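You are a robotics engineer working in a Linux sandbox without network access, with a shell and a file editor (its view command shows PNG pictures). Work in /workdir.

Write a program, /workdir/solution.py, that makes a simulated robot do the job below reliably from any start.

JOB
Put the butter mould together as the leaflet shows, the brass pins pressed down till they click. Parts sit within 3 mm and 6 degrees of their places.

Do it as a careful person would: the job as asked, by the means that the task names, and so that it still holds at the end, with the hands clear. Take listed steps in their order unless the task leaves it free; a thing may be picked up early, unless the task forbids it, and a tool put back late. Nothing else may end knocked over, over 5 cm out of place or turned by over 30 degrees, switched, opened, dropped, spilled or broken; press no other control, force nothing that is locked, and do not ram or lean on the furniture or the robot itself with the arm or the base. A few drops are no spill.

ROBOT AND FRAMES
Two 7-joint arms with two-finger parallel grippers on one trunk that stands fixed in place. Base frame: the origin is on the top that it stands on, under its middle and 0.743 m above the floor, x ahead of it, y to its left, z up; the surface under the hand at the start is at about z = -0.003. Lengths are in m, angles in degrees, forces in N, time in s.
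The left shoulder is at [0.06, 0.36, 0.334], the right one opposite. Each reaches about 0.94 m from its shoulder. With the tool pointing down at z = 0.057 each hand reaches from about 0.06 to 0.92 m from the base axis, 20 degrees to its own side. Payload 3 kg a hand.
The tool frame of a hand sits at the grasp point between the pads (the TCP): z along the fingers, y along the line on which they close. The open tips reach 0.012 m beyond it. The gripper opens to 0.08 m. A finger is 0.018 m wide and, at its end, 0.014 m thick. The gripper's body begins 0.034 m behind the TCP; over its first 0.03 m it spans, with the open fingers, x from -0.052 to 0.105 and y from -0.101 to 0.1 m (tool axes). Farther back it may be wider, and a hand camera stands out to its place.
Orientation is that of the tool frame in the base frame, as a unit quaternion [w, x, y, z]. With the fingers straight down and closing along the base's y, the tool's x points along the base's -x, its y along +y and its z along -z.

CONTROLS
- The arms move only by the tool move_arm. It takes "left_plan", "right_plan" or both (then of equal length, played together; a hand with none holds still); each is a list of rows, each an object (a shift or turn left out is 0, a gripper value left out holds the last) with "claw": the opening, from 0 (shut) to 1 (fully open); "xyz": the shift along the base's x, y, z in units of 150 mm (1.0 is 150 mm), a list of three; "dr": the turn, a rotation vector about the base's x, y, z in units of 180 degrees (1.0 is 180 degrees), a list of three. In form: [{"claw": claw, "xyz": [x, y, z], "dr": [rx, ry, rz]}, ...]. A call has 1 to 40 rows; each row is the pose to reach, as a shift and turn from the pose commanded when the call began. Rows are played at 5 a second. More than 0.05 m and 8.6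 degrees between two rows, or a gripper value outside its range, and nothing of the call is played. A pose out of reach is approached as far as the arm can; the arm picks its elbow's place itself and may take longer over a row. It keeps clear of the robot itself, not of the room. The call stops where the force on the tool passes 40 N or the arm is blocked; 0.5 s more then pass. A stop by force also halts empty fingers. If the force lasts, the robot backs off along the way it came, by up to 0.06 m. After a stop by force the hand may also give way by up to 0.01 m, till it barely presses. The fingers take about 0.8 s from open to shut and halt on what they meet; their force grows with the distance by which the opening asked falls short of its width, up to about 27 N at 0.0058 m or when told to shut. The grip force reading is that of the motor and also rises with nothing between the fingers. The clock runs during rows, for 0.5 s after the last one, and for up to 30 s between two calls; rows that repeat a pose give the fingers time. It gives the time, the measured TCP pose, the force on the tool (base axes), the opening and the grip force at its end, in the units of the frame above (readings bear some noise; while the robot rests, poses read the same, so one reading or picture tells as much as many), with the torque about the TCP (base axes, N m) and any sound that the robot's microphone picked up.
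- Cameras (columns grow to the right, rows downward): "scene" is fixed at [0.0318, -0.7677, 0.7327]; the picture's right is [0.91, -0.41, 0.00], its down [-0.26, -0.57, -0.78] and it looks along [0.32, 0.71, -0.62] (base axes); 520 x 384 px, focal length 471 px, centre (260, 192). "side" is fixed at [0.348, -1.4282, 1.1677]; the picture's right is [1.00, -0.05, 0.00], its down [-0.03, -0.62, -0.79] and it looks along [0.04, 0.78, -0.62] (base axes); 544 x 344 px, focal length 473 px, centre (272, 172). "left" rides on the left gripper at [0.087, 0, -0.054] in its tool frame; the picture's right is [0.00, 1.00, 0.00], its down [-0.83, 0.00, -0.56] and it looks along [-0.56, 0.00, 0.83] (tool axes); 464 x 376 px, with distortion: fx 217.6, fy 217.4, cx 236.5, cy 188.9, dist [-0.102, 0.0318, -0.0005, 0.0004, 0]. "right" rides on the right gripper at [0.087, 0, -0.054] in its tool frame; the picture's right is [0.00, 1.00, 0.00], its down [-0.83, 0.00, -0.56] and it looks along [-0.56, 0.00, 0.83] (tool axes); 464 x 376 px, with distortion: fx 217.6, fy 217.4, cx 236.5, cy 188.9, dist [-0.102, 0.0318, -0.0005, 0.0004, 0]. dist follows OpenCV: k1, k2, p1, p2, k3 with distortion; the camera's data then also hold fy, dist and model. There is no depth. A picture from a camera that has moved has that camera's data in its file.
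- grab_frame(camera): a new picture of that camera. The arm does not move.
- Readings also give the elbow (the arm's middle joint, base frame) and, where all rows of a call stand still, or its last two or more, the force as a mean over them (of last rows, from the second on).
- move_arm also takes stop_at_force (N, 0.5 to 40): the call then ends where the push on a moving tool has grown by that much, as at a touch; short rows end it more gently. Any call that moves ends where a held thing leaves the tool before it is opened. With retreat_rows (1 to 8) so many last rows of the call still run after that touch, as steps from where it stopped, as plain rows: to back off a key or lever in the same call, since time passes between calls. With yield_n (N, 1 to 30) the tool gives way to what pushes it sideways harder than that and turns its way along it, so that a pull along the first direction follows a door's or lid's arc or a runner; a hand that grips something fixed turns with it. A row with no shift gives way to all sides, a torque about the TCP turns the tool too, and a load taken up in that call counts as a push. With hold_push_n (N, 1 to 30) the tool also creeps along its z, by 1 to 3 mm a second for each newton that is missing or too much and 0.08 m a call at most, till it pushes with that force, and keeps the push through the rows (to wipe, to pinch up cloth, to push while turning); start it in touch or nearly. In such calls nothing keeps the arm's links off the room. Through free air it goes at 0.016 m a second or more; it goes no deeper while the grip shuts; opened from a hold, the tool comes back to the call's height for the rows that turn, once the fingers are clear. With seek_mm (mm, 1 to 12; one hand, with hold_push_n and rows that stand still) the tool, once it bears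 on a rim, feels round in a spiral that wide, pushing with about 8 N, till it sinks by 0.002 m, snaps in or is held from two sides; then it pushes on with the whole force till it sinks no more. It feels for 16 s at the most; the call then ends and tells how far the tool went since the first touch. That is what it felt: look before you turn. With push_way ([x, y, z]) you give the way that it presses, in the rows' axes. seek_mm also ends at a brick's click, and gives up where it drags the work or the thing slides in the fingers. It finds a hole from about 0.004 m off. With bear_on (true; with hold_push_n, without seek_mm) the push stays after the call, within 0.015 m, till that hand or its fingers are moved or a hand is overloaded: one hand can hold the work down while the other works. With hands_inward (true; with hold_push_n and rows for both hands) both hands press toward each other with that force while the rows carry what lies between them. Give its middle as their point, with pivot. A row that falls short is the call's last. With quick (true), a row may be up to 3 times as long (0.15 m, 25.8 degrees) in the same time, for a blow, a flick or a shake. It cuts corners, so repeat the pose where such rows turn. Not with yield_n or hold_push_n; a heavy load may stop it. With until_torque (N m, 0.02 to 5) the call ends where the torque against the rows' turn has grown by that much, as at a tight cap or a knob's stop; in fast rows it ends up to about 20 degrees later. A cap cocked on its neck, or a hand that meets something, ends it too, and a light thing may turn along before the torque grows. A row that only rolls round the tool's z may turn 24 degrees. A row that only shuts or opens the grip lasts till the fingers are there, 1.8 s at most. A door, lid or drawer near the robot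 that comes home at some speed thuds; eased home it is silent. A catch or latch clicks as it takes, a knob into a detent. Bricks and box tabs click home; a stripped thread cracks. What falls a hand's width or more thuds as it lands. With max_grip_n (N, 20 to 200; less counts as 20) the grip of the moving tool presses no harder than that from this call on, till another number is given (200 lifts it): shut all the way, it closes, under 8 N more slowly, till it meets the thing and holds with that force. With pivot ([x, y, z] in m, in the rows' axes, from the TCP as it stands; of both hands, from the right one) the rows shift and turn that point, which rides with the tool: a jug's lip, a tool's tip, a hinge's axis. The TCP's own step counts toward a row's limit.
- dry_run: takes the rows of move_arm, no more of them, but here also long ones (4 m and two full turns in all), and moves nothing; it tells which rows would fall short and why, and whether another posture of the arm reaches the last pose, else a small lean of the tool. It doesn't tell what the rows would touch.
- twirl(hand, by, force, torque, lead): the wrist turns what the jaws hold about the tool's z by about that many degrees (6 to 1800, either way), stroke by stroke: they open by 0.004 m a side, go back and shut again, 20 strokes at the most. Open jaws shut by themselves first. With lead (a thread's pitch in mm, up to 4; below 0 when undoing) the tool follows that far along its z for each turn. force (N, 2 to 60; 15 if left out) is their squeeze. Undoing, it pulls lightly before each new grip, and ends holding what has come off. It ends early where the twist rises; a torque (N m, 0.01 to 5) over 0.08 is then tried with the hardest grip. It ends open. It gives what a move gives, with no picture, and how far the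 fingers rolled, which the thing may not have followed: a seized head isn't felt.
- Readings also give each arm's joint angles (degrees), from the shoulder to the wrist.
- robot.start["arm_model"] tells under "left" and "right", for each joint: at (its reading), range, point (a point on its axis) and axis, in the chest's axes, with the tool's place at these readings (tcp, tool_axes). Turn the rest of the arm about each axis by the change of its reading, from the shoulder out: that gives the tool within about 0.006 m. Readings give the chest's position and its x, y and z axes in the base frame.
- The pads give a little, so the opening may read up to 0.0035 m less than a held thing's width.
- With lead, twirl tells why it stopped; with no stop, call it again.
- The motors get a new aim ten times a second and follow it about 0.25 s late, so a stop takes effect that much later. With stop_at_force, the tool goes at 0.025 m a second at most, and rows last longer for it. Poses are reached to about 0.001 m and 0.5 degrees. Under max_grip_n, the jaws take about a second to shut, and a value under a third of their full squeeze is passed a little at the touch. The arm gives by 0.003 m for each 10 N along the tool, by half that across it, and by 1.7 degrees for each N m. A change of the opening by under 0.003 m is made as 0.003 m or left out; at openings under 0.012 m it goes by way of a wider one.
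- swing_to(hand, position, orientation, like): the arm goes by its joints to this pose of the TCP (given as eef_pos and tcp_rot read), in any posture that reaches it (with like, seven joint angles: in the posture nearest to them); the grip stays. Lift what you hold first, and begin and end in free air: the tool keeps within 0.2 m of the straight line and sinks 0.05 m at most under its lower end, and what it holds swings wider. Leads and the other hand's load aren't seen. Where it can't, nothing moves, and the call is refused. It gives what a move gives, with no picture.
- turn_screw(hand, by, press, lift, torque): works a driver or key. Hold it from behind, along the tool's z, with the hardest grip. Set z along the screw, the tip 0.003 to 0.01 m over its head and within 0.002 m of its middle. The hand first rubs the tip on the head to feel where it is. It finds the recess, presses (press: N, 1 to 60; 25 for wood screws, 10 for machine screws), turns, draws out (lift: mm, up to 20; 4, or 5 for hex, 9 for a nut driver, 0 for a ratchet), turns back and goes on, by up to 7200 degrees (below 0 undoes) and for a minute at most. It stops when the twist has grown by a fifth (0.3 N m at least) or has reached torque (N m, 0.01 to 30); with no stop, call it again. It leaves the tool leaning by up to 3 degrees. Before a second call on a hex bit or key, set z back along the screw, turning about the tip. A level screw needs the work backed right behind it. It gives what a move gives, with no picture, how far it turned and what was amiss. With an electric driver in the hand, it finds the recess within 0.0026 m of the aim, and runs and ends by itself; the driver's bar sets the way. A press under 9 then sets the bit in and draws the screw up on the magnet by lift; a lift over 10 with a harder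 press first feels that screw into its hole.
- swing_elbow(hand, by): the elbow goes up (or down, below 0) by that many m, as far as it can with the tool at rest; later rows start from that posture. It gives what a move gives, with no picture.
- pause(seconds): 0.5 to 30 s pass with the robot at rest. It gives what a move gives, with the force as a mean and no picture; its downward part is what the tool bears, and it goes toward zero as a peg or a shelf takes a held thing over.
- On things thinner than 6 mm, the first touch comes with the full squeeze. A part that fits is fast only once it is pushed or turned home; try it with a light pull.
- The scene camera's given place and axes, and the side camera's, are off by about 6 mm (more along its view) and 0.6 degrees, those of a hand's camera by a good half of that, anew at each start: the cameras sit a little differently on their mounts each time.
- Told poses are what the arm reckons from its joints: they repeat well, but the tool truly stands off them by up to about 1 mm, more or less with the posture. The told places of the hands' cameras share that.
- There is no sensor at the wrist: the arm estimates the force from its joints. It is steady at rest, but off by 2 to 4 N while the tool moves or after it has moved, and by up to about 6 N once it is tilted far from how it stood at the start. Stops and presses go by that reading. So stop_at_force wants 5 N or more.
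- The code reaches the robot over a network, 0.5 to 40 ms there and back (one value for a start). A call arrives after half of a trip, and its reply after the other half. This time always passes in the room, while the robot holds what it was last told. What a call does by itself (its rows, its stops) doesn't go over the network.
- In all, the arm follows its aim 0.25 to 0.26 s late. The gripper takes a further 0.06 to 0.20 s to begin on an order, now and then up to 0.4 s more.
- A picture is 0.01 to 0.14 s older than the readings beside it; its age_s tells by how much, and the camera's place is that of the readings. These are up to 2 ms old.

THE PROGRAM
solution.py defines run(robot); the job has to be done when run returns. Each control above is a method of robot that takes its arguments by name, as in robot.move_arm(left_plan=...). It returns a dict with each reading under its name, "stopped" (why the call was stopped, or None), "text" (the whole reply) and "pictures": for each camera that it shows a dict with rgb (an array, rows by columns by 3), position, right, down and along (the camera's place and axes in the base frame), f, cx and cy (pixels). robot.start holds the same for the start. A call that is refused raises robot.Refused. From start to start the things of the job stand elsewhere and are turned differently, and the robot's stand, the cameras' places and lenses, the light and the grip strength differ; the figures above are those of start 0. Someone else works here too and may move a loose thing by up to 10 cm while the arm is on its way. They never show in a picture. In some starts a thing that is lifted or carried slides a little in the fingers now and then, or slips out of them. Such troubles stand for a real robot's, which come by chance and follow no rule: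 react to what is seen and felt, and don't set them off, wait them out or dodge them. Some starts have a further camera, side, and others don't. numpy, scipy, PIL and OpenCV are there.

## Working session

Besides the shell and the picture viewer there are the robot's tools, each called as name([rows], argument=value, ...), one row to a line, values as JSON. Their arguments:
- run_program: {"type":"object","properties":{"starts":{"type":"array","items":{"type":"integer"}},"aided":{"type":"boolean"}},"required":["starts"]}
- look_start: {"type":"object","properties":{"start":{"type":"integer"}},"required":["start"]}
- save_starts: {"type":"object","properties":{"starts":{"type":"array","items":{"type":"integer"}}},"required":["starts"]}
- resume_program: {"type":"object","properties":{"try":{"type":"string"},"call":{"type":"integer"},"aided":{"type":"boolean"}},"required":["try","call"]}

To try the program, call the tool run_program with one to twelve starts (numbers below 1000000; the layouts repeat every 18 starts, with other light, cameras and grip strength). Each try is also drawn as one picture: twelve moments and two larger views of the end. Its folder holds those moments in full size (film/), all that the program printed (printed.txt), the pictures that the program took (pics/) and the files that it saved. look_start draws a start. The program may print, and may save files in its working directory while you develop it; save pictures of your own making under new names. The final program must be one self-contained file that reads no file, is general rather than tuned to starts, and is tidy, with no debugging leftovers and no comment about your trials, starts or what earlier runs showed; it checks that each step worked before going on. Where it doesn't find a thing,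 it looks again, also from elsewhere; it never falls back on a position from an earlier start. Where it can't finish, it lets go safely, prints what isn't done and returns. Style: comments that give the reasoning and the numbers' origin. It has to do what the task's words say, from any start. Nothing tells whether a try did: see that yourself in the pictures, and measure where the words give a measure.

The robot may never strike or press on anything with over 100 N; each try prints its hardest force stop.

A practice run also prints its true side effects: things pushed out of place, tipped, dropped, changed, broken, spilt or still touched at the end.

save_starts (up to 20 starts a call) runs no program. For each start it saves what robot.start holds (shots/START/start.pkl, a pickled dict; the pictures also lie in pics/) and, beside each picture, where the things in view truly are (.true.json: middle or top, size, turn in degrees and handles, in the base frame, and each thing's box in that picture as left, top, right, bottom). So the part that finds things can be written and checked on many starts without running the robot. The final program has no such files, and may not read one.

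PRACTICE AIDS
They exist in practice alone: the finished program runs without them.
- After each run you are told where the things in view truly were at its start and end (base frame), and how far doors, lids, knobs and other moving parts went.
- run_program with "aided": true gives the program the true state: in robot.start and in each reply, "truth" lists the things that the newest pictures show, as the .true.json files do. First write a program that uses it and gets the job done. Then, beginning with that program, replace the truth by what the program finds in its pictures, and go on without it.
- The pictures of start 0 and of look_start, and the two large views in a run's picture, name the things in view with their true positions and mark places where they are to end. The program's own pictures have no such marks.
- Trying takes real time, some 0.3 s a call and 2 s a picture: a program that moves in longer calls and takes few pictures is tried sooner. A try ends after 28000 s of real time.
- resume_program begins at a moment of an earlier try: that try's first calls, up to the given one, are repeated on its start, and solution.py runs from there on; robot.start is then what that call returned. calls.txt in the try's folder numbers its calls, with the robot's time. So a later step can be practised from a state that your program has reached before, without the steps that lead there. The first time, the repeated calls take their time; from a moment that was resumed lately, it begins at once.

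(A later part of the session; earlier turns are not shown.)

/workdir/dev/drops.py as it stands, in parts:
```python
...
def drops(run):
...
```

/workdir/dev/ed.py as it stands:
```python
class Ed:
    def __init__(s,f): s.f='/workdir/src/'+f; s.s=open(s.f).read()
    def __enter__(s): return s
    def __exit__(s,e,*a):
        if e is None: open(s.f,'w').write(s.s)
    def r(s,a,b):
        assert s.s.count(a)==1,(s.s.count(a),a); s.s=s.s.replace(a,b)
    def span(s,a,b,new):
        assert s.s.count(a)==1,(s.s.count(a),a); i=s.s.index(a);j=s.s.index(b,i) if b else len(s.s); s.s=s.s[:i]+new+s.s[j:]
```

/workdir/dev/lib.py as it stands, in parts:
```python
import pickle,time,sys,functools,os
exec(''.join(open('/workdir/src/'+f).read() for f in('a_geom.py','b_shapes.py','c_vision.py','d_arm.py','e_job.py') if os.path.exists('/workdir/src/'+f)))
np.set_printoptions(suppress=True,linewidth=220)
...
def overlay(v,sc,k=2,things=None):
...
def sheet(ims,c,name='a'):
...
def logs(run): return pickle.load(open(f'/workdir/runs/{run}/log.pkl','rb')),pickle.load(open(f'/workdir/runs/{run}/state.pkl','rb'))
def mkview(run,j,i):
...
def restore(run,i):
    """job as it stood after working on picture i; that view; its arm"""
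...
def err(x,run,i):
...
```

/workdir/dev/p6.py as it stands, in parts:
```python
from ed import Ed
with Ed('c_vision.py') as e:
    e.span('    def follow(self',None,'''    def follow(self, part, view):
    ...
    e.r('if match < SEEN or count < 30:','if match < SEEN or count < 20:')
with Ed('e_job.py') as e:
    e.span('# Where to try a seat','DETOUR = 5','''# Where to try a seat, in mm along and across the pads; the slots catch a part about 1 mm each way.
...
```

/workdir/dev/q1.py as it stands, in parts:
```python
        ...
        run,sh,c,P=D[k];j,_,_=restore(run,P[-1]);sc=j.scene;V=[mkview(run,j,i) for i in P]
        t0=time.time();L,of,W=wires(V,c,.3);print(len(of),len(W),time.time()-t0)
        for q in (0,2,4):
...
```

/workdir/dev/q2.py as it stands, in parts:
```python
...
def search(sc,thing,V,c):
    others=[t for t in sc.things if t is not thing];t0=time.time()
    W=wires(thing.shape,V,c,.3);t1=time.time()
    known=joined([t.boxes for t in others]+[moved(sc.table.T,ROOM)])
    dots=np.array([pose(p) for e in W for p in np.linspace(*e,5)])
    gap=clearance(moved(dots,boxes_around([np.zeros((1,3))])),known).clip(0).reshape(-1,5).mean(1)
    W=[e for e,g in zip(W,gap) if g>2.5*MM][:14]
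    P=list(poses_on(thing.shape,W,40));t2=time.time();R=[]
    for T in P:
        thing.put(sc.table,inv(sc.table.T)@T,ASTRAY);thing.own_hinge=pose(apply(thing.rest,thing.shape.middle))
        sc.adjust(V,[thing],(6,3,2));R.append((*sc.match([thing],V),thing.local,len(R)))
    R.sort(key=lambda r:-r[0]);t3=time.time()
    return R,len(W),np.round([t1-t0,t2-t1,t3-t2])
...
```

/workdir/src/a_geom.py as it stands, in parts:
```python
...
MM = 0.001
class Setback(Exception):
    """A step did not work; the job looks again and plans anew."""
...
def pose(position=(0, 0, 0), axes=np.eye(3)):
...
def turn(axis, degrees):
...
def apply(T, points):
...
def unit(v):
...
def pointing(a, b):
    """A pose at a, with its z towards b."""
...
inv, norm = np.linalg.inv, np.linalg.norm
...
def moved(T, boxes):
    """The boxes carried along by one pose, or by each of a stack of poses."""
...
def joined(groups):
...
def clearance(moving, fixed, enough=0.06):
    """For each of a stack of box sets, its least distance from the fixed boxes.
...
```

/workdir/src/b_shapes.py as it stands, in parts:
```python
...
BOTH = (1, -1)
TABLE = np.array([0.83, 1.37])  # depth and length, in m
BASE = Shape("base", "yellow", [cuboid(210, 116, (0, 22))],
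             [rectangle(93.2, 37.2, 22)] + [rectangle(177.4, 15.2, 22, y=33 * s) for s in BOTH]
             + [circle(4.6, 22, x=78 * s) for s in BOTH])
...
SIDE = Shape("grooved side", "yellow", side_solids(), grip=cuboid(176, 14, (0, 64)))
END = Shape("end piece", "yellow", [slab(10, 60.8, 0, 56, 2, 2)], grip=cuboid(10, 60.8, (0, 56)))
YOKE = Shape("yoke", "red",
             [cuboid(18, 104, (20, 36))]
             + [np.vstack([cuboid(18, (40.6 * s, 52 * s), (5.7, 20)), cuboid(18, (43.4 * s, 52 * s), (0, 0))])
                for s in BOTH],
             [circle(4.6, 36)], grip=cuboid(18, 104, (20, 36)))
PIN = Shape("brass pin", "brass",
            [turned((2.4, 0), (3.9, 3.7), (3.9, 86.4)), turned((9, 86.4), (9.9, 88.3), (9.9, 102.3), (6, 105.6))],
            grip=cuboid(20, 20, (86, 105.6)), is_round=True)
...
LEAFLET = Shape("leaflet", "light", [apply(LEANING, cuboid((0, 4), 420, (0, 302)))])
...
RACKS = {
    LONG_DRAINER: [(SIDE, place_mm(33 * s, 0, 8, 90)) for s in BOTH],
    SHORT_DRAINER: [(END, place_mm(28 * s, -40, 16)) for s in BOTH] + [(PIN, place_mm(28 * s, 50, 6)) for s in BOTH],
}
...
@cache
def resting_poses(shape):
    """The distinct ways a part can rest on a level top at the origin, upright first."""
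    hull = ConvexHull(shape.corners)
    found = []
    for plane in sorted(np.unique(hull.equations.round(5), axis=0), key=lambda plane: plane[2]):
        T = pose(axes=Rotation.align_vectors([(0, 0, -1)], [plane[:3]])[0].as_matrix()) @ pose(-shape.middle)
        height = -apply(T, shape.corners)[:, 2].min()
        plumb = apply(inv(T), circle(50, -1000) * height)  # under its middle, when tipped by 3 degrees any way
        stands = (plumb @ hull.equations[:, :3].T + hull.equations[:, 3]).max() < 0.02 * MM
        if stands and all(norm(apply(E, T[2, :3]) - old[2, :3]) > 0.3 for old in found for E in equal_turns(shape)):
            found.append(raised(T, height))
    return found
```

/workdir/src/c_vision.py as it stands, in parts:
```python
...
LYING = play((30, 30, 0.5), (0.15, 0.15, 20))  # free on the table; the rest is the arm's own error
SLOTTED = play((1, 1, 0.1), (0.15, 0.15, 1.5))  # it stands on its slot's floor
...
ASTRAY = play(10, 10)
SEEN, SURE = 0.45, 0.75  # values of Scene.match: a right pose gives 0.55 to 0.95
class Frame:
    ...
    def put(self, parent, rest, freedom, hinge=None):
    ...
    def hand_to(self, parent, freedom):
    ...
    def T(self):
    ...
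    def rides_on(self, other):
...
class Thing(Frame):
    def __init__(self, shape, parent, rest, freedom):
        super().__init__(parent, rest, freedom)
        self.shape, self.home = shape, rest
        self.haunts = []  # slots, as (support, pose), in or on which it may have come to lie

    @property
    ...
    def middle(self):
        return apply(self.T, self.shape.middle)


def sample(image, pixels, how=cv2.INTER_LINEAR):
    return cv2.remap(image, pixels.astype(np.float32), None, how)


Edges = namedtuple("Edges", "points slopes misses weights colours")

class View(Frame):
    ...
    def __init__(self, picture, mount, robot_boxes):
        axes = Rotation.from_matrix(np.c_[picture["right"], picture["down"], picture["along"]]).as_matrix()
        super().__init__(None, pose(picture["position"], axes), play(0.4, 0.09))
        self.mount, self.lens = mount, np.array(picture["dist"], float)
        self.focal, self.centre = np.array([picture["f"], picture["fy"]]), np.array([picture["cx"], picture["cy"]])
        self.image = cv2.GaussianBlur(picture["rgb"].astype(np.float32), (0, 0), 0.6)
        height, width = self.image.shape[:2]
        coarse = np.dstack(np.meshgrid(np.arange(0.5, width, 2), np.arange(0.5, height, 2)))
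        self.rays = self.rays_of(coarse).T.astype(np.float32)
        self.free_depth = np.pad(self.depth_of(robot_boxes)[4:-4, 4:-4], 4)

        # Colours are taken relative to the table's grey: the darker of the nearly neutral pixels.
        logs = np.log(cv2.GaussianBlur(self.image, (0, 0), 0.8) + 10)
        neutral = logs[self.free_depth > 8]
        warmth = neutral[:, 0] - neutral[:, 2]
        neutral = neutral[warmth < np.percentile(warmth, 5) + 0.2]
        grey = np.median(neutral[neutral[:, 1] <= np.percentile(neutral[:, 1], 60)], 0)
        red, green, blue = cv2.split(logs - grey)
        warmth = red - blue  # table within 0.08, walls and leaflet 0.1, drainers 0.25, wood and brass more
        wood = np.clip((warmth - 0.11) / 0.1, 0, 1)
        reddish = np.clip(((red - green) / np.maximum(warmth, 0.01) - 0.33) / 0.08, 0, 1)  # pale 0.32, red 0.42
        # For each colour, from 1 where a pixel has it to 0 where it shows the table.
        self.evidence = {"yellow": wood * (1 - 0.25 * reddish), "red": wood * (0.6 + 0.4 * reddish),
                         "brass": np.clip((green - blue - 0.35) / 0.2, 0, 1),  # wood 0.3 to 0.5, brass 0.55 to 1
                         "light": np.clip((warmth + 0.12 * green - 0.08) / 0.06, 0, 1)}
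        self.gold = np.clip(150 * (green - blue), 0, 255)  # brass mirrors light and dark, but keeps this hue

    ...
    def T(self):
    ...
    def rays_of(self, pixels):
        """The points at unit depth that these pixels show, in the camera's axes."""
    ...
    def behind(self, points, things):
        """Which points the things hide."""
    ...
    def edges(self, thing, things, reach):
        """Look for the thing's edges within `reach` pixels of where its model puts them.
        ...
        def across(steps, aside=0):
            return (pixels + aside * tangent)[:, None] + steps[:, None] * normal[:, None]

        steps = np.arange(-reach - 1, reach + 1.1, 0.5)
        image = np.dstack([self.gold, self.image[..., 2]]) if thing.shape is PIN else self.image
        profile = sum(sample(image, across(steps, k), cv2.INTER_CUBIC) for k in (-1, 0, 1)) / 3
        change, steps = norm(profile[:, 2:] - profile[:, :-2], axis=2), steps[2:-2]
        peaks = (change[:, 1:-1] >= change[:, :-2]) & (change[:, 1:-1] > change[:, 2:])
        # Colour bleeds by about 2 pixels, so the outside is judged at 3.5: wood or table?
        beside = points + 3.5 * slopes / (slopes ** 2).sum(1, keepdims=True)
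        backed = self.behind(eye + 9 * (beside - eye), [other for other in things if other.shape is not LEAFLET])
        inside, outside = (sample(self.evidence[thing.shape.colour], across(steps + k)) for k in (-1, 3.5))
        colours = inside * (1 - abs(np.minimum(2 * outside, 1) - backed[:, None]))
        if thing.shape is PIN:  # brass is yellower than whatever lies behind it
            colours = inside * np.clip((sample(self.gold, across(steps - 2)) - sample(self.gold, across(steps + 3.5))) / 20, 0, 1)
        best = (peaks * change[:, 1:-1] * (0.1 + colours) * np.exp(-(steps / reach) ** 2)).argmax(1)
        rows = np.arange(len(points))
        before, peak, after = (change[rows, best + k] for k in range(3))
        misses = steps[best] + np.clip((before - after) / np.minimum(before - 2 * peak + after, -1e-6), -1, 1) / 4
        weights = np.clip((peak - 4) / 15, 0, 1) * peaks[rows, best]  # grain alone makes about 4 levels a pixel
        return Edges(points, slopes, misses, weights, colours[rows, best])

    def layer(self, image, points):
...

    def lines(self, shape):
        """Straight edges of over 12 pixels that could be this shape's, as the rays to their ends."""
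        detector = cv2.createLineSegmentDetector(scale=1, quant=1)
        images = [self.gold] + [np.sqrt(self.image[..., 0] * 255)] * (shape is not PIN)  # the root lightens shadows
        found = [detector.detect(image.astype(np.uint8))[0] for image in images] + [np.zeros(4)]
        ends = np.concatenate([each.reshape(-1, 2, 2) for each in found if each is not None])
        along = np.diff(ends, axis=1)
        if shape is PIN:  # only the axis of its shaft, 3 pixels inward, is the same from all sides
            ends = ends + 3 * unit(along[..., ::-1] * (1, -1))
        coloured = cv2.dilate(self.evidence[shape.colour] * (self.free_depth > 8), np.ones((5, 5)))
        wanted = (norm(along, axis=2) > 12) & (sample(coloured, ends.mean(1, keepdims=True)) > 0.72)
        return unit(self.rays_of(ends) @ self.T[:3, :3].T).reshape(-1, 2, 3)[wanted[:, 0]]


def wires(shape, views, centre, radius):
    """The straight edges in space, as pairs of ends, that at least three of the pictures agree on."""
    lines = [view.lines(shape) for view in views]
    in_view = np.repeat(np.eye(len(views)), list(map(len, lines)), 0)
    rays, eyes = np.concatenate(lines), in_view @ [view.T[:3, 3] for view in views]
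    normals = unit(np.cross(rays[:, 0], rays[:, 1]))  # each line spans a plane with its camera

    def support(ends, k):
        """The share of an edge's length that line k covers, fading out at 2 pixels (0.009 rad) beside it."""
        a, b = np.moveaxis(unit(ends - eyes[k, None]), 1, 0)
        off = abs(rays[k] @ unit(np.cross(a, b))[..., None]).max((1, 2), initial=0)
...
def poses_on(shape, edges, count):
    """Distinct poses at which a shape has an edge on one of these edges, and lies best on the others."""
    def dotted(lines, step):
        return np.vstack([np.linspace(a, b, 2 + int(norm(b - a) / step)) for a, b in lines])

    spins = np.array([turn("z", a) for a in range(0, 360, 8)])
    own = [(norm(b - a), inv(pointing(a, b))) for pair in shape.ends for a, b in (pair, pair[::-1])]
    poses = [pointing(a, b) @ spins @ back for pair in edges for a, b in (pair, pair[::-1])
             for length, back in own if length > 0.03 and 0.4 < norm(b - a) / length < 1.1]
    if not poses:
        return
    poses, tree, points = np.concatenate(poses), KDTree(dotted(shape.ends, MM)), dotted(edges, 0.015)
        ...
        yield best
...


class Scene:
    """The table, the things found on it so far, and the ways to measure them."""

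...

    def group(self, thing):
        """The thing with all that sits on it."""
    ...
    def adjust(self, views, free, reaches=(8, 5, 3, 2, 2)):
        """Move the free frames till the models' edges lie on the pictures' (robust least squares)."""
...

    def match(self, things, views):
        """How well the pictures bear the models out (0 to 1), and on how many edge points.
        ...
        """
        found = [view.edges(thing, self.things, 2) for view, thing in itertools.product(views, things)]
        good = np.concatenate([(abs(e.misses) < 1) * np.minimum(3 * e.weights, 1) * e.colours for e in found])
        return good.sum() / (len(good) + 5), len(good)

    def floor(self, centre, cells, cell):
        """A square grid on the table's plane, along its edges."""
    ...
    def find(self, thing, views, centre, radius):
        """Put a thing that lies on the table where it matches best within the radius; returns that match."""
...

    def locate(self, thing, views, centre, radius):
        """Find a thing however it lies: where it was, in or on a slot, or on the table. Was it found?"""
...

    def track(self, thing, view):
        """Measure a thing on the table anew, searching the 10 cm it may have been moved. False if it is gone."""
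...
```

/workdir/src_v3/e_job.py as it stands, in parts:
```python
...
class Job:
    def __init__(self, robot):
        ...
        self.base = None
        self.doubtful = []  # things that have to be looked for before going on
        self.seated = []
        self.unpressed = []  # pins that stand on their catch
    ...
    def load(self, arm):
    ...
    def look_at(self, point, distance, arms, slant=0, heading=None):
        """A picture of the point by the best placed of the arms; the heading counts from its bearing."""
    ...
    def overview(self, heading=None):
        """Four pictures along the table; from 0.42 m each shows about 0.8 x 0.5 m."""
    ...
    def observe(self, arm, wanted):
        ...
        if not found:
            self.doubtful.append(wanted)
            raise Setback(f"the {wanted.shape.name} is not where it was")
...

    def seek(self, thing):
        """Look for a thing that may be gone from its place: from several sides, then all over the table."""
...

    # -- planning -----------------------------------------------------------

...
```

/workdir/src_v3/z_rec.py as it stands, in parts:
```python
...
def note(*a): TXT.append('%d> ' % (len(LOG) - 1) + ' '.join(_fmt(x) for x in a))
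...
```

View /workdir/dev/a.png

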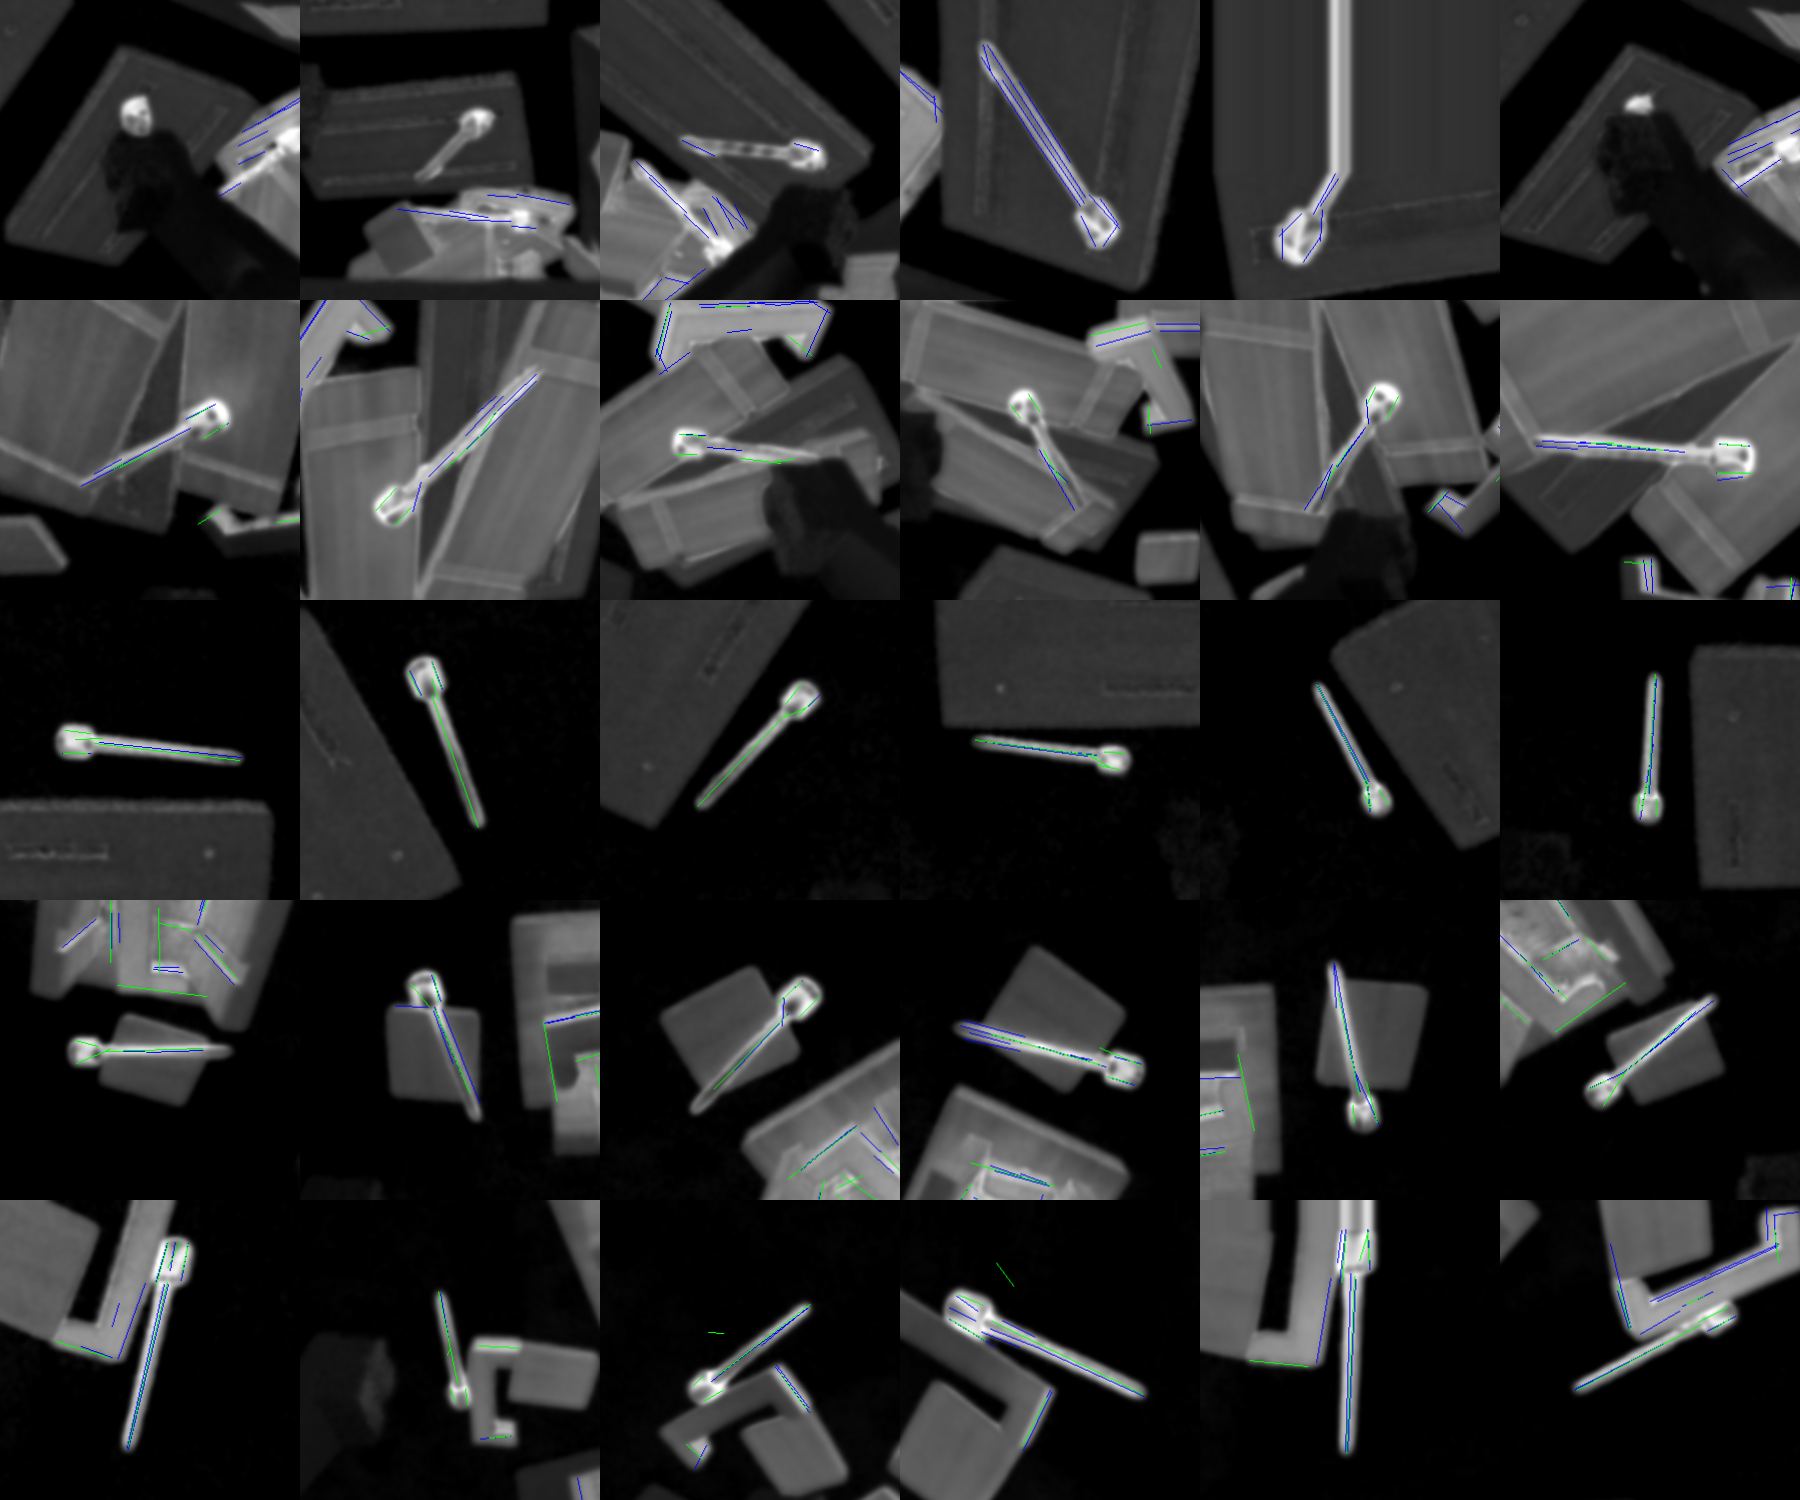

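```bash
cd /workdir/dev && python - <<'EOF'
from ed import Ed
with Ed('c_vision.py') as e:
    e.span('''    def lines(self, shape):''','''def wires(''','''    def lines(self):
        """The straight edges of wood that are over 12 pixels long, as the rays to their ends."""
        detector = cv2.createLineSegmentDetector(scale=1, quant=1)
        red = np.sqrt(self.image[..., 0] * 255)  # the root lightens the shadows
        found = [detector.detect(image.astype(np.uint8))[0] for image in (red, self.gold)] + [np.zeros(4)]
        ends = np.concatenate([each.reshape(-1, 2, 2) for each in found if each is not None])
        wood = cv2.dilate(self.evidence["yellow"] * (self.free_depth > 8), np.ones((5, 5)))
        wanted = (norm(BOTH @ ends, axis=1) > 12) & (sample(wood, ends.mean(1)[None])[0] > 0.7)
        return unit(self.rays_of(ends) @ self.T[:3, :3].T).reshape(-1, 2, 3)[wanted]


''')
    e.r("def wires(shape, views, centre, radius):","def wires(views, centre, radius):")
    e.r("view.lines(shape) for","view.lines() for")
    e.r('''class Scene:''','''def pin_poses(views, centre, radius, count):
    """Likely poses of pins: a head is a spot, and its shaft a line from there, that is yellowest in all pictures."""
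    masks = [np.float32(view.free_depth > 8) for view in views]
    images = [np.dstack([cv2.GaussianBlur(view.gold, (0, 0), 2.5) * mask, mask]) for view, mask in zip(views, masks)]

    def yellowness(points):
        total = sum(view.layer(image, points) for view, image in zip(views, images))
        return total[..., 0] / (total[..., 1] + 1)

    grid = np.mgrid[-radius:radius:0.005, -radius:radius:0.005, -0.01:0.13:0.005].T + centre * (1, 1, 0)
    grid = grid.reshape(len(grid), -1, 3)
    scores = yellowness(grid)
    shafts = unit(np.random.default_rng(0).normal(size=(4000, 1, 3))) * np.linspace(0.015, 0.096, 16)[:, None]
    for _ in range(count):
        head = grid.reshape(-1, 3)[scores.argmax()]
        scores[norm(grid - head, axis=2) < 0.02] = 0
        yield pointing(head + shafts[yellowness(head + shafts).sum(1).argmax(), -1], head)


class Scene:''')
    e.r('''        found = [view.edges(thing, self.things, 2) for view, thing in itertools.product(views, things)]
        good = np.concatenate([(abs(e.misses) < 1) * np.minimum(3 * e.weights, 1) * e.colours for e in found])
''','''        found = [(view.edges(thing, self.things, 2), 1.5 if thing.shape is PIN else 1)  # hue is more blurred
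                 for view, thing in itertools.product(views, things)]
        good = np.concatenate([(abs(e.misses) < near) * np.minimum(3 * e.weights, 1) * e.colours for e, near in found])
''')
EOF
python - <<'EOF'
s=open('q2.py').read()
s=s.replace("wires(thing.shape,V,c,.3)","wires(V,c,.3)").replace("P=list(poses_on(thing.shape,W,40))","P=list(poses_on(thing.shape,W,40) if thing.shape is not PIN else pin_poses(V,c,.3,8))").replace("R.append((*sc.match([thing],V),thing.local,len(R)))","m,n=sc.match([thing],V);R.append((m*all(norm(t.middle-thing.middle)>.008 for t in others),n,thing.local,len(R)))")
open('q2.py','w').write(s)
EOF
export OMP_NUM_THREADS=1 OPENBLAS_NUM_THREADS=1; (python q2.py a 018_start{2,4,11} > s0.txt 2>&1 &  python q2.py b 018_start{10,16} > s1.txt 2>&1; wait); cat s0.txt s1.txt
```

```text
start2 163  piece 14 [4. 0. 4.] m 0.54 n143 rank37 far 0.43 [  3.2   2.2 -29.3 -24.8]
start2 205  piece 14 [2. 0. 4.] m 0.73 n366 rank20 far 0.36 [ -0.4   1.6   0.6 -72.9]
start2 247 yoke 14 [4. 0. 4.] m 0.71 n634 rank17 far 0.11 [ 0.7  0.2  0.8 -0.1]
start2 287 yoke 14 [4. 0. 4.] m 0.86 n603 rank35 far 0.42 [-0.5  0.   1.  -0.8]
start2 326 ss pin 14 [3. 0. 1.] m 0.65 n104 rank0 far 0.39 [ 35.2 -12.  -43.1 -74.5]
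start2 367 ss pin 14 [1. 0. 1.] m 0.66 n18 rank0 far 0.45 [ 35.  -44.3 -26.1 -31.4]
start2 409 resser 14 [4. 1. 5.] m 0.53 n544 rank26 far 0.37 [-91.1 117.4  14.9  91.9]
start4 156  piece 14 [2. 0. 4.] m 0.70 n379 rank4 far 0.43 [-0.2  0.6  1.2  3.2]
start4 196  piece 13 [0. 0. 4.] m 0.83 n444 rank26 far 0.44 [-1.1 -2.1  1.4 -4.5]
start4 239 yoke 14 [1. 0. 4.] m 0.83 n371 rank1 far 0.39 [-0.7  0.8 -0.6  0.6]
start4 277 ss pin 14 [2. 0. 1.] m 0.39 n50 rank1 far 0.21 [ 54.8 -24.2 -20.4 -52.3]
start4 317 ss pin 14 [2. 0. 1.] m 0.61 n383 rank0 far 0.49 [-0.1 -0.1 -0.8 -0.4]
start11 199  piece 12 [1. 0. 3.] m 0.87 n202 rank1 far 0.13 [1.2 0.2 0.5 0.3]
start11 236  piece 11 [1. 0. 3.] m 0.73 n380 rank35 far 0.00 [-0.3 -1.5  1.1 -2.3]
start11 276 yoke 14 [2. 0. 5.] m 0.88 n755 rank0 far 0.55 [-0.2 -0.1 -1.1 -0.1]
start11 315 yoke 14 [2. 0. 5.] m 0.93 n799 rank3 far 0.36 [ 0.3  0.3 -0.8  0.3]
start11 354 ss pin 14 [1. 0. 1.] m 0.54 n295 rank0 far 0.10 [ 0.7  0.  -0.8  0.3]
start11 410 resser 14 [1. 1. 5.] m 0.80 n506 rank3 far 0.73 [ 0.3 -0.1 -0.9  0.4]
start10 97 d side 14 [3. 1. 5.] m 0.80 n1015 rank5 far 0.52 [-0.3 -0.1  2.4 11.4]
start10 141 d side 14 [2. 1. 5.] m 0.72 n1146 rank11 far 0.60 [-0.2 -0.9  0.7 -0.2]
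start10 182  piece 14 [1. 0. 3.] m 0.87 n354 rank34 far 0.00 [-1.2 -0.5 -0.6  0.7]
start10 220  piece 14 [3. 0. 3.] m 0.84 n386 rank1 far 0.00 [  0.3   0.4   1.1 -51.9]
start10 258 yoke 14 [3. 0. 3.] m 0.84 n628 rank20 far 0.21 [ 1.4  0.2  0.4 -0.7]
start10 295 yoke 14 [4. 0. 4.] m 0.80 n764 rank12 far 0.52 [-0.3  1.   1.6  0. ]
start10 334 ss pin 14 [4. 0. 1.] m 0.46 n113 rank1 far 0.27 [ 14.8 -18.  -35.9 -64. ]
start10 372 ss pin 13 [1. 0. 1.] m 0.48 n356 rank0 far 0.34 [-0.2  1.5 -2.5 -0.6]
start10 413 resser 14 [3. 1. 5.] m 0.73 n632 rank7 far 0.61 [-0.3  2.2  1.7 -0.3]
start16 164  piece 14 [1. 0. 4.] m 0.85 n366 rank33 far 0.00 [-0.3  0.3  2.3  4.6]
start16 203  piece 14 [1. 0. 4.] m 0.84 n354 rank39 far 0.00 [-0.3  0.4  1.5  0.9]
start16 241 yoke 14 [2. 0. 5.] m 0.57 n212 rank34 far 0.41 [  4.3  66.1 -44.8 -59.4]
start16 283 yoke 14 [2. 0. 5.] m 0.87 n848 rank0 far 0.60 [-0.4  0.7  0.8  0.2]
start16 328 ss pin 14 [2. 0. 1.] m 0.59 n379 rank0 far 0.17 [ 0.2  0.1  0.7 -0.5]
start16 366 ss pin 8 [0. 0. 1.] m 0.53 n359 rank1 far 0.35 [ 0.2  0.6  0.4 -3.7]
start16 406 resser 14 [2. 1. 5.] m 0.72 n636 rank6 far 0.47 [0.7 0.2 0.9 0.5]
```

```bash
cd /workdir/dev && python - <<'EOF'
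from ed import Ed
with Ed('b_shapes.py') as e:
    e.r('''@cache
def resting_poses''','''def tidied(shape, T):
    """Of the poses that look like this one, the one that suits the planner's grasps and seats."""
    if shape in (SIDE, END) and T[2, 2] < 0:  # they are the same upside down
        return T @ pose(shape.middle) @ turn("y", 180) @ pose(-shape.middle)
    if shape is PIN:  # its y level
        return T @ turn("z", np.degrees(np.arctan2(T[2, 1], T[2, 0])))
    return T


@cache
def resting_poses''')
with Ed('c_vision.py') as e:
    e.r('''        self.haunts = []  # slots, as (support, pose), in or on which it may have come to lie
''','')
    e.r('''        return apply(self.T, self.shape.middle)

''','''        return apply(self.T, self.shape.middle)


def gap_to(things, points):
    """How far each point lies outside all the things."""
    return np.min([thing.shape.outside(apply(inv(thing.T), points)) for thing in things] + [np.ones(len(points))], 0)

''')
    e.span('''        # Colour bleeds by about 2''','''        best = (peaks''','''        # Colour bleeds by about 2 pixels, so the outside is judged at 3.5.
        evidence = self.evidence[thing.shape.colour]
        if thing.shape is PIN:  # brass is yellower than whatever lies behind it
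            inside, outside = (sample(self.gold, across(steps + k)) for k in (-2.5, 3.5))
            colours = sample(evidence, across(steps - 2.5)) * np.clip((inside - outside) / 20, 0, 1)
        else:  # wood has the table behind it, or the wood of a known thing
            beside = eye + 9 * (points + 3.5 * slopes / (slopes ** 2).sum(1, keepdims=True) - eye)
            backed = self.behind(beside, [other for other in things if other.shape is not LEAFLET])
            inside, outside = (sample(evidence, across(steps + k)) for k in (-1, 3.5))
            colours = inside * (1 - abs(np.minimum(2 * outside, 1) - backed[:, None]))
''')
    e.r("(green - blue - 0.35) / 0.2, 0, 1),  # wood 0.3 to 0.5, brass 0.55 to 1","(green - blue - 0.3) / 0.2, 0, 1),  # wood 0.2 to 0.5, brass 0.45 to 1")
    e.r("if length > 0.03 and 0.4 < norm(b - a) / length < 1.1]","if length > 0.3 * shape.radius and -0.6 * length < norm(b - a) - length < 0.02]")
    e.r("def pin_poses(views, centre, radius, count):","def pin_poses(views, centre, radius, count, free):")
    e.r('''        yield pointing(head + shafts[yellowness(head + shafts).sum(1).argmax(), -1], head)
''','''        fill = yellowness(head + shafts).sum(1) * (free(head + shafts[:, 8]) > 0)  # only its tip can be in a hole
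        yield pointing(head + shafts[fill.argmax(), -1], head)
''')
    e.r("np.linspace(0.015, 0.096, 16)","np.linspace(0.03, 0.096, 16)")
    e.span('''    def match(self, things, views):''','''    def floor(''','''    def match(self, things, views, apart=()):
        """How well the pictures bear the models out (0 to 1), and on how many edge points.

        It is the share of points that have an edge within a pixel, between the right
        colours. Points on the things in `apart` are left out: such edges may be theirs.
        """
        good = []
        for view, thing in itertools.product(views, things):
            edges = view.edges(thing, self.things, 2)
            near = abs(edges.misses) < (1.5 if thing.shape is PIN else 1)  # hue is more blurred
            good.extend((near * np.minimum(3 * edges.weights, 1) * edges.colours)[gap_to(apart, edges.points) > 2 * MM])
        return sum(good) / (len(good) + 5 * len(views)), len(good)

''')
    e.span('''    def locate(self''','''    def track(''','''    def guesses(self, thing, others, views, centre, radius):
        """Poses at which a thing may lie, each with its freedom: flat on the table or, for a part, any way at all."""
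        def free(points):
            return np.minimum(gap_to(others, points), points[:, 2] - self.table.T[2, 3])

        shape = thing.shape
        for rest in [pose()] if shape.grip is None else resting_poses(shape):
            thing.put(self.table, rest, LYING)
            self.find(thing, views, centre, radius)
            yield thing.T, LYING
        if shape is PIN:
            yield from ((T, ASTRAY) for T in pin_poses(views, centre, radius, 8, free))
        elif shape.grip is not None:
            strays = [ends for ends in wires(views, centre, radius) if free(np.linspace(*ends, 5)).clip(0).mean() > 2.5 * MM]
            yield from ((T, ASTRAY) for T in poses_on(shape, strays[:16], 40))

    def locate(self, thing, views, centre, radius):
        """Put a thing where it matches best within the radius, however it lies there; returns that match."""
        others, results = [other for other in self.things if not other.rides_on(thing)], []
        for T, freedom in self.guesses(thing, others, views, centre, radius):
            rest = inv(self.table.T) @ T
            thing.put(self.table, rest, freedom, pose(apply(rest, thing.shape.middle)))
            self.adjust(views, [thing], (6, 4, 3, 2))
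            possible = (apply(thing.local, thing.shape.corners)[:, 2].min() > -5 * MM
                        and gap_to(others, thing.middle[None])[0] > 0)
            # A freer fit gains a little by chance.
            results.append((possible * self.match([thing], views, others)[0] - 0.04 * (freedom is ASTRAY), thing.T))
        match, T = max(results, key=lambda result: result[0])
        thing.put(self.table, inv(self.table.T) @ tidied(thing.shape, T), LYING)
        for other in others:  # what is stuck in a slot, or lies wholly on a drainer or the mould, goes with that
            gap = clearance(moved(T[None], thing.shape.boxes), joined([member.boxes for member in self.group(other)]))[0]
            if (other.shape is BASE or other.shape in RACKS) and gap < 3 * MM < apply(thing.local, thing.shape.corners)[:, 2].min():
                thing.hand_to(other, SLOTTED)
                break
        self.results = results  #DEV
        note('locate', thing, match, np.round(sorted(r[0] for r in results)[-4:], 2))  #DEV
        return match

''')
EOF
cat > q2.py <<'EOF'
from drops import *
ims=[]
for r in sys.argv[2:]:
    extra=[]
    for run,sh,c,P in drops(r):
        j,_,_=restore(run,P[-1]);sc=j.scene;V=[mkview(run,j,i) for i in P]
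        for t in extra:t.hand_to(sc.table,LYING)
        sc.things+=extra
        sc.adjust(V,[t for t in sc.things if t.parent is sc.table],(4,2))
        th=Thing(sh,sc.table,pose(),LYING);sc.things.append(th);t0=time.time()
        m=sc.locate(th,V,c,.3);R=sc.results;k=np.argmax([x[0] for x in R])
        far=[x[0] for x in R if norm(apply(x[1],sh.middle)-th.middle)>.02]
        e=min((err(th,run,i) for i in P),key=lambda v:np.nan_to_num(norm(v[:3]),nan=999));t=np.degrees(np.arccos(th.T[2,2].clip(-1,1)))
        if sh in(SIDE,END):e[4]=min(e[4],round(180-2*t+e[4],1),key=abs)
        print(run[4:],P[0],sh.name[-6:],'%.0fs m %.2f rank%d'%(time.time()-t0,m,k-len(resting_poses(sh))),'far %.2f'%max(far+[0]),e[[0,1,2,4]],getattr(th.parent,'shape',sh).name*(th.parent is not sc.table),flush=True)
        ims.append(cv2.resize(overlay(V[1],sc,2,[th]),None,fx=.35,fy=.35,interpolation=cv2.INTER_AREA))
        if m>.35:extra.append(th)
        pickle.dump((th.T,m),open(f'/tmp/drop_{run}_{P[0]}.pkl','wb'))
sheet(ims,5,sys.argv[1])
EOF
export OMP_NUM_THREADS=1 OPENBLAS_NUM_THREADS=1; (python q2.py a 018_start{2,4,11} > s0.txt 2>&1 &  python q2.py b 018_start{10,16} > s1.txt 2>&1; wait); cat s0.txt s1.txt
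```

```text
start2 163  piece 12s m 0.39 rank29 far 0.12 [ 2.9 -0.4 -3.7 -0.5] 
start2 205  piece 11s m 0.65 rank25 far 0.22 [ 0.3  0.4 -0.1 -0.3] 
start2 247 yoke 13s m 0.68 rank-3 far 0.07 [0.7 0.2 0.8 0. ] 
start2 287 yoke 13s m 0.82 rank-3 far 0.28 [-0.3 -0.1  0.5 -0. ] 
start2 326 ss pin 2s m 0.74 rank2 far 0.17 [1.2 0.5 0.2 0.1] base
start2 367 ss pin 2s m 0.55 rank2 far 0.48 [-0.9  0.1  2.7  3.6] long drainer
start2 409 resser 15s m 0.48 rank21 far 0.25 [-91.3 117.4  14.8  92. ] base
start4 156  piece 10s m 0.62 rank-3 far 0.27 [-0.2  0.8  0.5 -0. ] 
start4 196  piece 8s m 0.81 rank23 far 0.37 [-0.6 -1.5  0.8  1.8] short drainer
start4 239 yoke 10s m 0.75 rank-3 far 0.35 [-0.3  0.8 -0.2  0. ] 
start4 277 ss pin 2s m 0.74 rank-2 far 0.19 [ 2.  -1.1  0.7  0. ] 
start4 317 ss pin 2s m 0.77 rank0 far 0.31 [ 0.1  0.2  0.4 -0.2] 
start11 199  piece 7s m 0.77 rank-2 far 0.11 [ 1.2  0.2  0.1 -0. ] 
start11 236  piece 8s m 0.65 rank-3 far 0.19 [-0.2 -1.4  0.  -0. ] 
start11 276 yoke 11s m 0.81 rank0 far 0.33 [-0.1 -0.  -1.1 -0.1] base
start11 315 yoke 12s m 0.87 rank38 far 0.32 [ 0.3  0.3 -0.8  0.3] base
start11 354 ss pin 2s m 0.74 rank0 far 0.24 [ 0.6  0.1 -0.7  0.2] short drainer
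start11 410 resser 12s m 0.72 rank37 far 0.21 [ 0.3 -0.1 -0.9  0.4] base
start10 97 d side 16s m 0.74 rank1 far 0.45 [-0.3 -0.1  2.4  0.5] 
start10 141 d side 15s m 0.77 rank6 far 0.49 [-0.2 -0.9  0.6 -0.5] long drainer
start10 182  piece 8s m 0.77 rank23 far 0.01 [-1.2 -0.5 -0.7 -0.3] 
start10 220  piece 10s m 0.74 rank38 far 0.05 [ 0.3  0.6  1.4 -0.3] 
start10 258 yoke 11s m 0.80 rank-3 far 0.16 [ 1.1  0.4  1.1 -0. ] 
start10 295 yoke 13s m 0.74 rank13 far 0.46 [-0.3  1.   1.6  0. ] 
start10 334 ss pin 2s m 0.68 rank1 far 0.13 [ 1.   2.   1.  -2.1] 
start10 372 ss pin 2s m 0.70 rank-2 far 0.28 [-0.6  0.7  1.5 -0. ] 
start10 413 resser 13s m 0.67 rank8 far 0.38 [-0.3  2.2  1.8 -0.4] 
start16 164  piece 9s m 0.76 rank28 far 0.17 [-0.3  0.4  2.  -3.7] 
start16 203  piece 8s m 0.77 rank-3 far 0.17 [-0.2  0.4  1.6 -0. ] 
start16 241 yoke 10s m 0.38 rank37 far 0.17 [  9.4  65.  -31.1 -67.4] base
start16 283 yoke 12s m 0.81 rank0 far 0.65 [-0.4  0.7  0.8  0.2] base
start16 328 ss pin 2s m 0.65 rank0 far 0.23 [ 0.3  0.   0.8 -0.5] 
start16 366 ss pin 2s m 0.79 rank-2 far 0.36 [0.3 0.4 1.4 0. ] 
start16 406 resser 12s m 0.69 rank-2 far 0.42 [ 0.8  0.1  1.2 -0.1] 
```

```bash
cd /workdir/dev && python - <<'EOF'
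from ed import Ed
with Ed('c_vision.py') as e:
    e.span('''        else:  # wood has the table''','''        best = (peaks''','''        else:  # wood has the table behind it, or the wood of a known thing; the leaflet has any colour
            beside = eye + 9 * (points + 3.5 * slopes / (slopes ** 2).sum(1, keepdims=True) - eye)
            backed, printed = (self.behind(beside, [other for other in things if (other.shape is LEAFLET) == k])[:, None]
                               for k in (False, True))
            inside, outside = (sample(evidence, across(steps + k)) for k in (-1, 3.5))
            colours = inside * (1 - abs(np.minimum(2 * outside, 1) - backed) * (1 - 0.7 * printed))
''')
with Ed('e_job.py') as e:
    e.r('''        self.doubtful = []  # things that have to be looked for before going on
''','''        self.doubtful = {}  # things that have to be looked for before going on, and where
        self.begun = None  # the part last taken, and the parent, pose and freedom that it had
''')
    e.r("self.doubtful.append(wanted)","self.doubtful[wanted] = wanted.middle")
    e.span('''    def seek(self, thing):''','''    # -- planning''','''    def seek(self, thing, centre, last_round=False):
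        """Look for a thing from up to six sides; if it is not there, all over the table, and closely again."""
        scene, views, before = self.scene, [], (thing.parent, thing.rest, thing.freedom)
        arms = [arm for arm in self.arms if not self.load(arm)]
        for headings, enough in (((-30, 90), 0.55), ((150, 30, -90, -150), SEEN)):
            for heading in headings:
                views += self.look_at(centre, 0.26, arms, 24, heading)
            if len(views) < 2:
                continue
            thing.put(*before)
            scene.adjust(views, [other for other in scene.things if other.parent is scene.table], (4, 2))
            scene.adjust(views, [other for other in scene.things if other.parent not in self.arms], (2, 2))
            stays = scene.match([thing], views)[0]
            note('stays', thing, stays)  #DEV
            fitted = (thing.parent, thing.local, thing.freedom)
            match = scene.locate(thing, views, centre, 0.3) if stays < 0.55 else 0
            if match < max(stays + 0.08, enough):
                thing.put(*fitted)
            elif thing in self.seated and (thing.parent is not self.base or not is_at(thing, before[1])):
                self.seated.remove(thing)
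            if max(stays, match - 0.1 * (len(views) < 3)) > enough:
                for other in scene.things:  # what has it knocked over?
                    match, count = scene.match([other], views)
                    if match < 0.3 and count > 40 * len(views) and other.shape not in (PIN, LEAFLET):
                        note('knocked', other, match, count)  #DEV
                        self.doubtful[other] = other.middle
                return
        if not last_round:
            scene.locate(thing, views + self.overview(), scene.table.T[:3, 3], TABLE[1] / 2)
            centre = thing.middle
            thing.put(*before)
            return self.seek(thing, centre, True)
        if thing not in self.seated:
            raise Setback(f"the {thing.shape.name} was not found")
        print(f"Felt, but not confirmed by sight: the seat of a {thing.shape.name}.")

''')
EOF
grep -n "doubtful\|haunts" ../src/e_job.py; cd ..; ./n.sh 017_start13 326 366 170
```

```text
33:        self.doubtful = {}  # things that have to be looked for before going on, and where
194:            self.doubtful[wanted] = wanted.middle
223:                        self.doubtful[other] = other.middle
363:            self.doubtful.append(part)
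502:                    self.doubtful.append(part)
513:        if self.doubtful:
514:            self.seek(self.doubtful[0])
515:            return self.doubtful.pop(0)
526:        part.haunts = [place for place in ((part.parent, part.rest), (carry.support, carry.spot))
562:            if self.doubtful or self.unpressed or self.missing():
  #327 move r 466.80 [307.6 -226.9 39.8] [63 13 -28 159 -4 36 -194] [0.8 -2.7 -0.1] 31.90   
  #328 move r 468.50 [306.8 -227 10.1] [60 20 -24 158 1 30 -198] [-0.9 -1.9 1.1] 31.90   
  #329 move r 469.60 [306.8 -227 10.1] [60 20 -24 158 1 30 -198] [-1.2 -1.8 1.3] 15.70   
  #330 move r 471.60 [306.7 -227.1 39.8] [61 13 -27 159 -4 35 -195] [0.3 -2.5 0.3] 15.70   
  #331 move r 473.50 [306.8 -227.2 130.8] [60 -8 -28 160 -16 54 -188] [-0.4 -1.2 0.2] 15.70   
332> REFUSED swing_to it found no way there; nothing moved
  #333 move r 474.60 [306.1 -221.1 131.6] [60 -7 -26 159 -16 56 -179] [1.5 -2.9 0.1] 15.70   
  #334 move r 475.70 [303.9 -215.5 134.4] [61 -6 -24 158 -17 58 -169] [1.1 -2.4 0.2] 15.70   
  #335 move r 476.70 [303.7 -210.2 135.8] [61 -5 -23 157 -18 59 -160] [1.4 -2.6 0.6] 15.70   
  #336 move r 477.60 [302.1 -203.9 138.9] [62 -4 -21 155 -19 61 -151] [0.7 -2.9 -0.2] 15.70   
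  #337 move r 478.60 [301.2 -198.4 139.2] [62 -3 -19 154 -20 64 -142] [1.1 -1.7 0.4] 15.70   
  #338 move r 479.50 [300.3 -192.5 143.2] [63 -2 -18 153 -21 65 -132] [1.5 -2.5 -0.2] 15.70   
  #339 move r 480.50 [297.8 -185.5 144.9] [64 -1 -16 152 -22 67 -123] [0.4 -3 -0.8] 15.70   
  #340 move r 481.40 [297.3 -178.6 146.5] [64 -0 -15 150 -23 68 -114] [1 -2.3 -0.8] 15.70   
  #341 move r 482.40 [294.5 -171.9 150.5] [66 1 -14 149 -24 71 -104] [0.9 -3.1 0.8] 15.70   
  #342 move r 483.30 [294.4 -164.5 153.5] [66 2 -13 148 -25 73 -95] [0.8 -2.9 0.1] 15.70   
  #343 move r 484.20 [290.7 -156.8 155.8] [68 3 -11 147 -26 75 -86] [1.1 -2.3 0.6] 15.70   
  #344 move r 485.20 [288.8 -150.2 159.9] [69 4 -10 146 -27 77 -76] [1.7 -2.7 -0.3] 15.70   
  #345 move r 486.10 [286.3 -141.5 163.1] [70 5 -9 144 -28 79 -67] [1.4 -2.2 0.8] 15.70   
  #346 move r 487.10 [282.3 -133.3 165.4] [71 6 -8 143 -29 81 -57] [3.3 -3.2 1.1] 15.70   
  #347 move r 488.00 [278.7 -125.2 170.1] [79 7 -14 142 -29 82 -48] [2.6 -3.1 1.4] 15.70   
  #348 move r 489.00 [275.6 -116.1 173.6] [80 8 -13 141 -30 84 -39] [3.6 -3 -0.3] 15.90   
  #349 move r 489.90 [271.2 -108.2 176.6] [82 9 -12 139 -31 86 -30] [4 -3.4 1.5] 15.40   
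  #350 move r 490.90 [266 -98.4 181.3] [83 10 -11 138 -33 88 -20] [3.1 -2.8 0.8] 15.40   
352> held <yoke off[0.3 0.7 3.4 -0 -4.1 -1.1] err[-0.3 -1.8 16.5 0.4 90]> 0.42 0.25 1.34
  #354 move r 494.50 [267.1 -100.4 74.4] [82 30 -11 133 -31 80 -16] [0.8 -3.9 32.4] 15.70   
356> held <yoke off[0.1 0.1 -0.6 -0.5 -8.7 -0.1] err[-0.8 0.9 12.4 0.1 90]> 0.37 0.32 -1.72
  #358 move r 496.90 [267.1 -98.4 73.4] [83 31 -11 131 -31 82 -16] [2.3 -1.6 0.6] 15.40 stopped in row 2 (right hand): the force on the tool passed its limit at 41 N (the
  #359 move r 498.10 [267.3 -98.6 72] [83 32 -10 130 -31 83 -16] [3 -2.5 1.5] 15.40 TOUCH
359> short 11.01 1 <yoke off[0 0 0 0 0 0] err[-0.3 0.8 9.4 0.1 91]>
  #360 move r 498.80 [267.1 -98.1 71.9] [83 32 -10 130 -31 83 -16] [1.7 -2.4 20.7] 15.40  stops so far: 1, the hardest at 41 N 
362> held <yoke off[-0.1 -0.3 0.3 -0.1 -2.8 0.6] err[-1.6 2.1 9.2 0 91]> 0.43 0.35 1.56
  #364 move r 501.30 [268.2 -100.2 69.7] [84 38 -10 126 -31 90 -15] [2.2 -2.2 31.3] 15.40  stops so far: 1, the hardest at 41 N 
  #365 move r 502.60 [268.8 -101.8 65.6] [84 38 -10 126 -31 89 -15] [4.5 -4.1 1.4] 15.40 TOUCH
365> short 4.59 2 <yoke off[0 0 0 0 0 0] err[-0.2 -1.5 4.5 0.9 90]>
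  #366 move r 503.50 [268.8 -101.8 65.6] [84 38 -10 126 -31 89 -15] [3.9 -4 1.1] 31.30  stops so far: 1, the hardest at 41 N 
```

```bash
cd /workdir/dev && python - <<'EOF'
from lib import *
ims=[]
for i in (325,352,356,362,398,412):
    j,v,a=restore('017_start13',i);ims.append(cv2.resize(overlay(v,j.scene,2,[t for t in j.scene.things if t.shape is YOKE]),None,fx=.6,fy=.6,interpolation=cv2.INTER_AREA))
    print(i,[(t['centre'],t['foot_top_z'],t['yaw'],t['tilt']) for t in logs('017_start13')[0][i][2]['truth'] if 'yoke' in t['name']])
sheet(ims,3)
EOF
```

```text
325 [([0.343, 0.159, 0.069], [0.051, 0.087], -3.0, 0), ([0.306, -0.246, 0.002], [-0.007, 0.011], -37.0, 90)]
352 [([0.343, 0.159, 0.069], [0.051, 0.087], -3.0, 0), ([0.258, -0.104, 0.148], [0.095, 0.201], -70.0, 90)]
356 [([0.343, 0.159, 0.069], [0.051, 0.087], -3.0, 0), ([0.259, -0.108, 0.045], [-0.007, 0.098], -70.0, 90)]
362 [([0.343, 0.159, 0.069], [0.051, 0.087], -3.0, 0), ([0.26, -0.107, 0.046], [-0.007, 0.098], -70.0, 91)]
398 [([0.343, 0.159, 0.069], [0.051, 0.087], -3.0, 0), ([0.256, 0.022, 0.164], [0.112, 0.216], 170.0, 90)]
412 [([0.343, 0.159, 0.069], [0.051, 0.087], -3.0, 0), ([0.209, 0.029, 0.002], [-0.007, 0.011], 54.0, 90)]
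```

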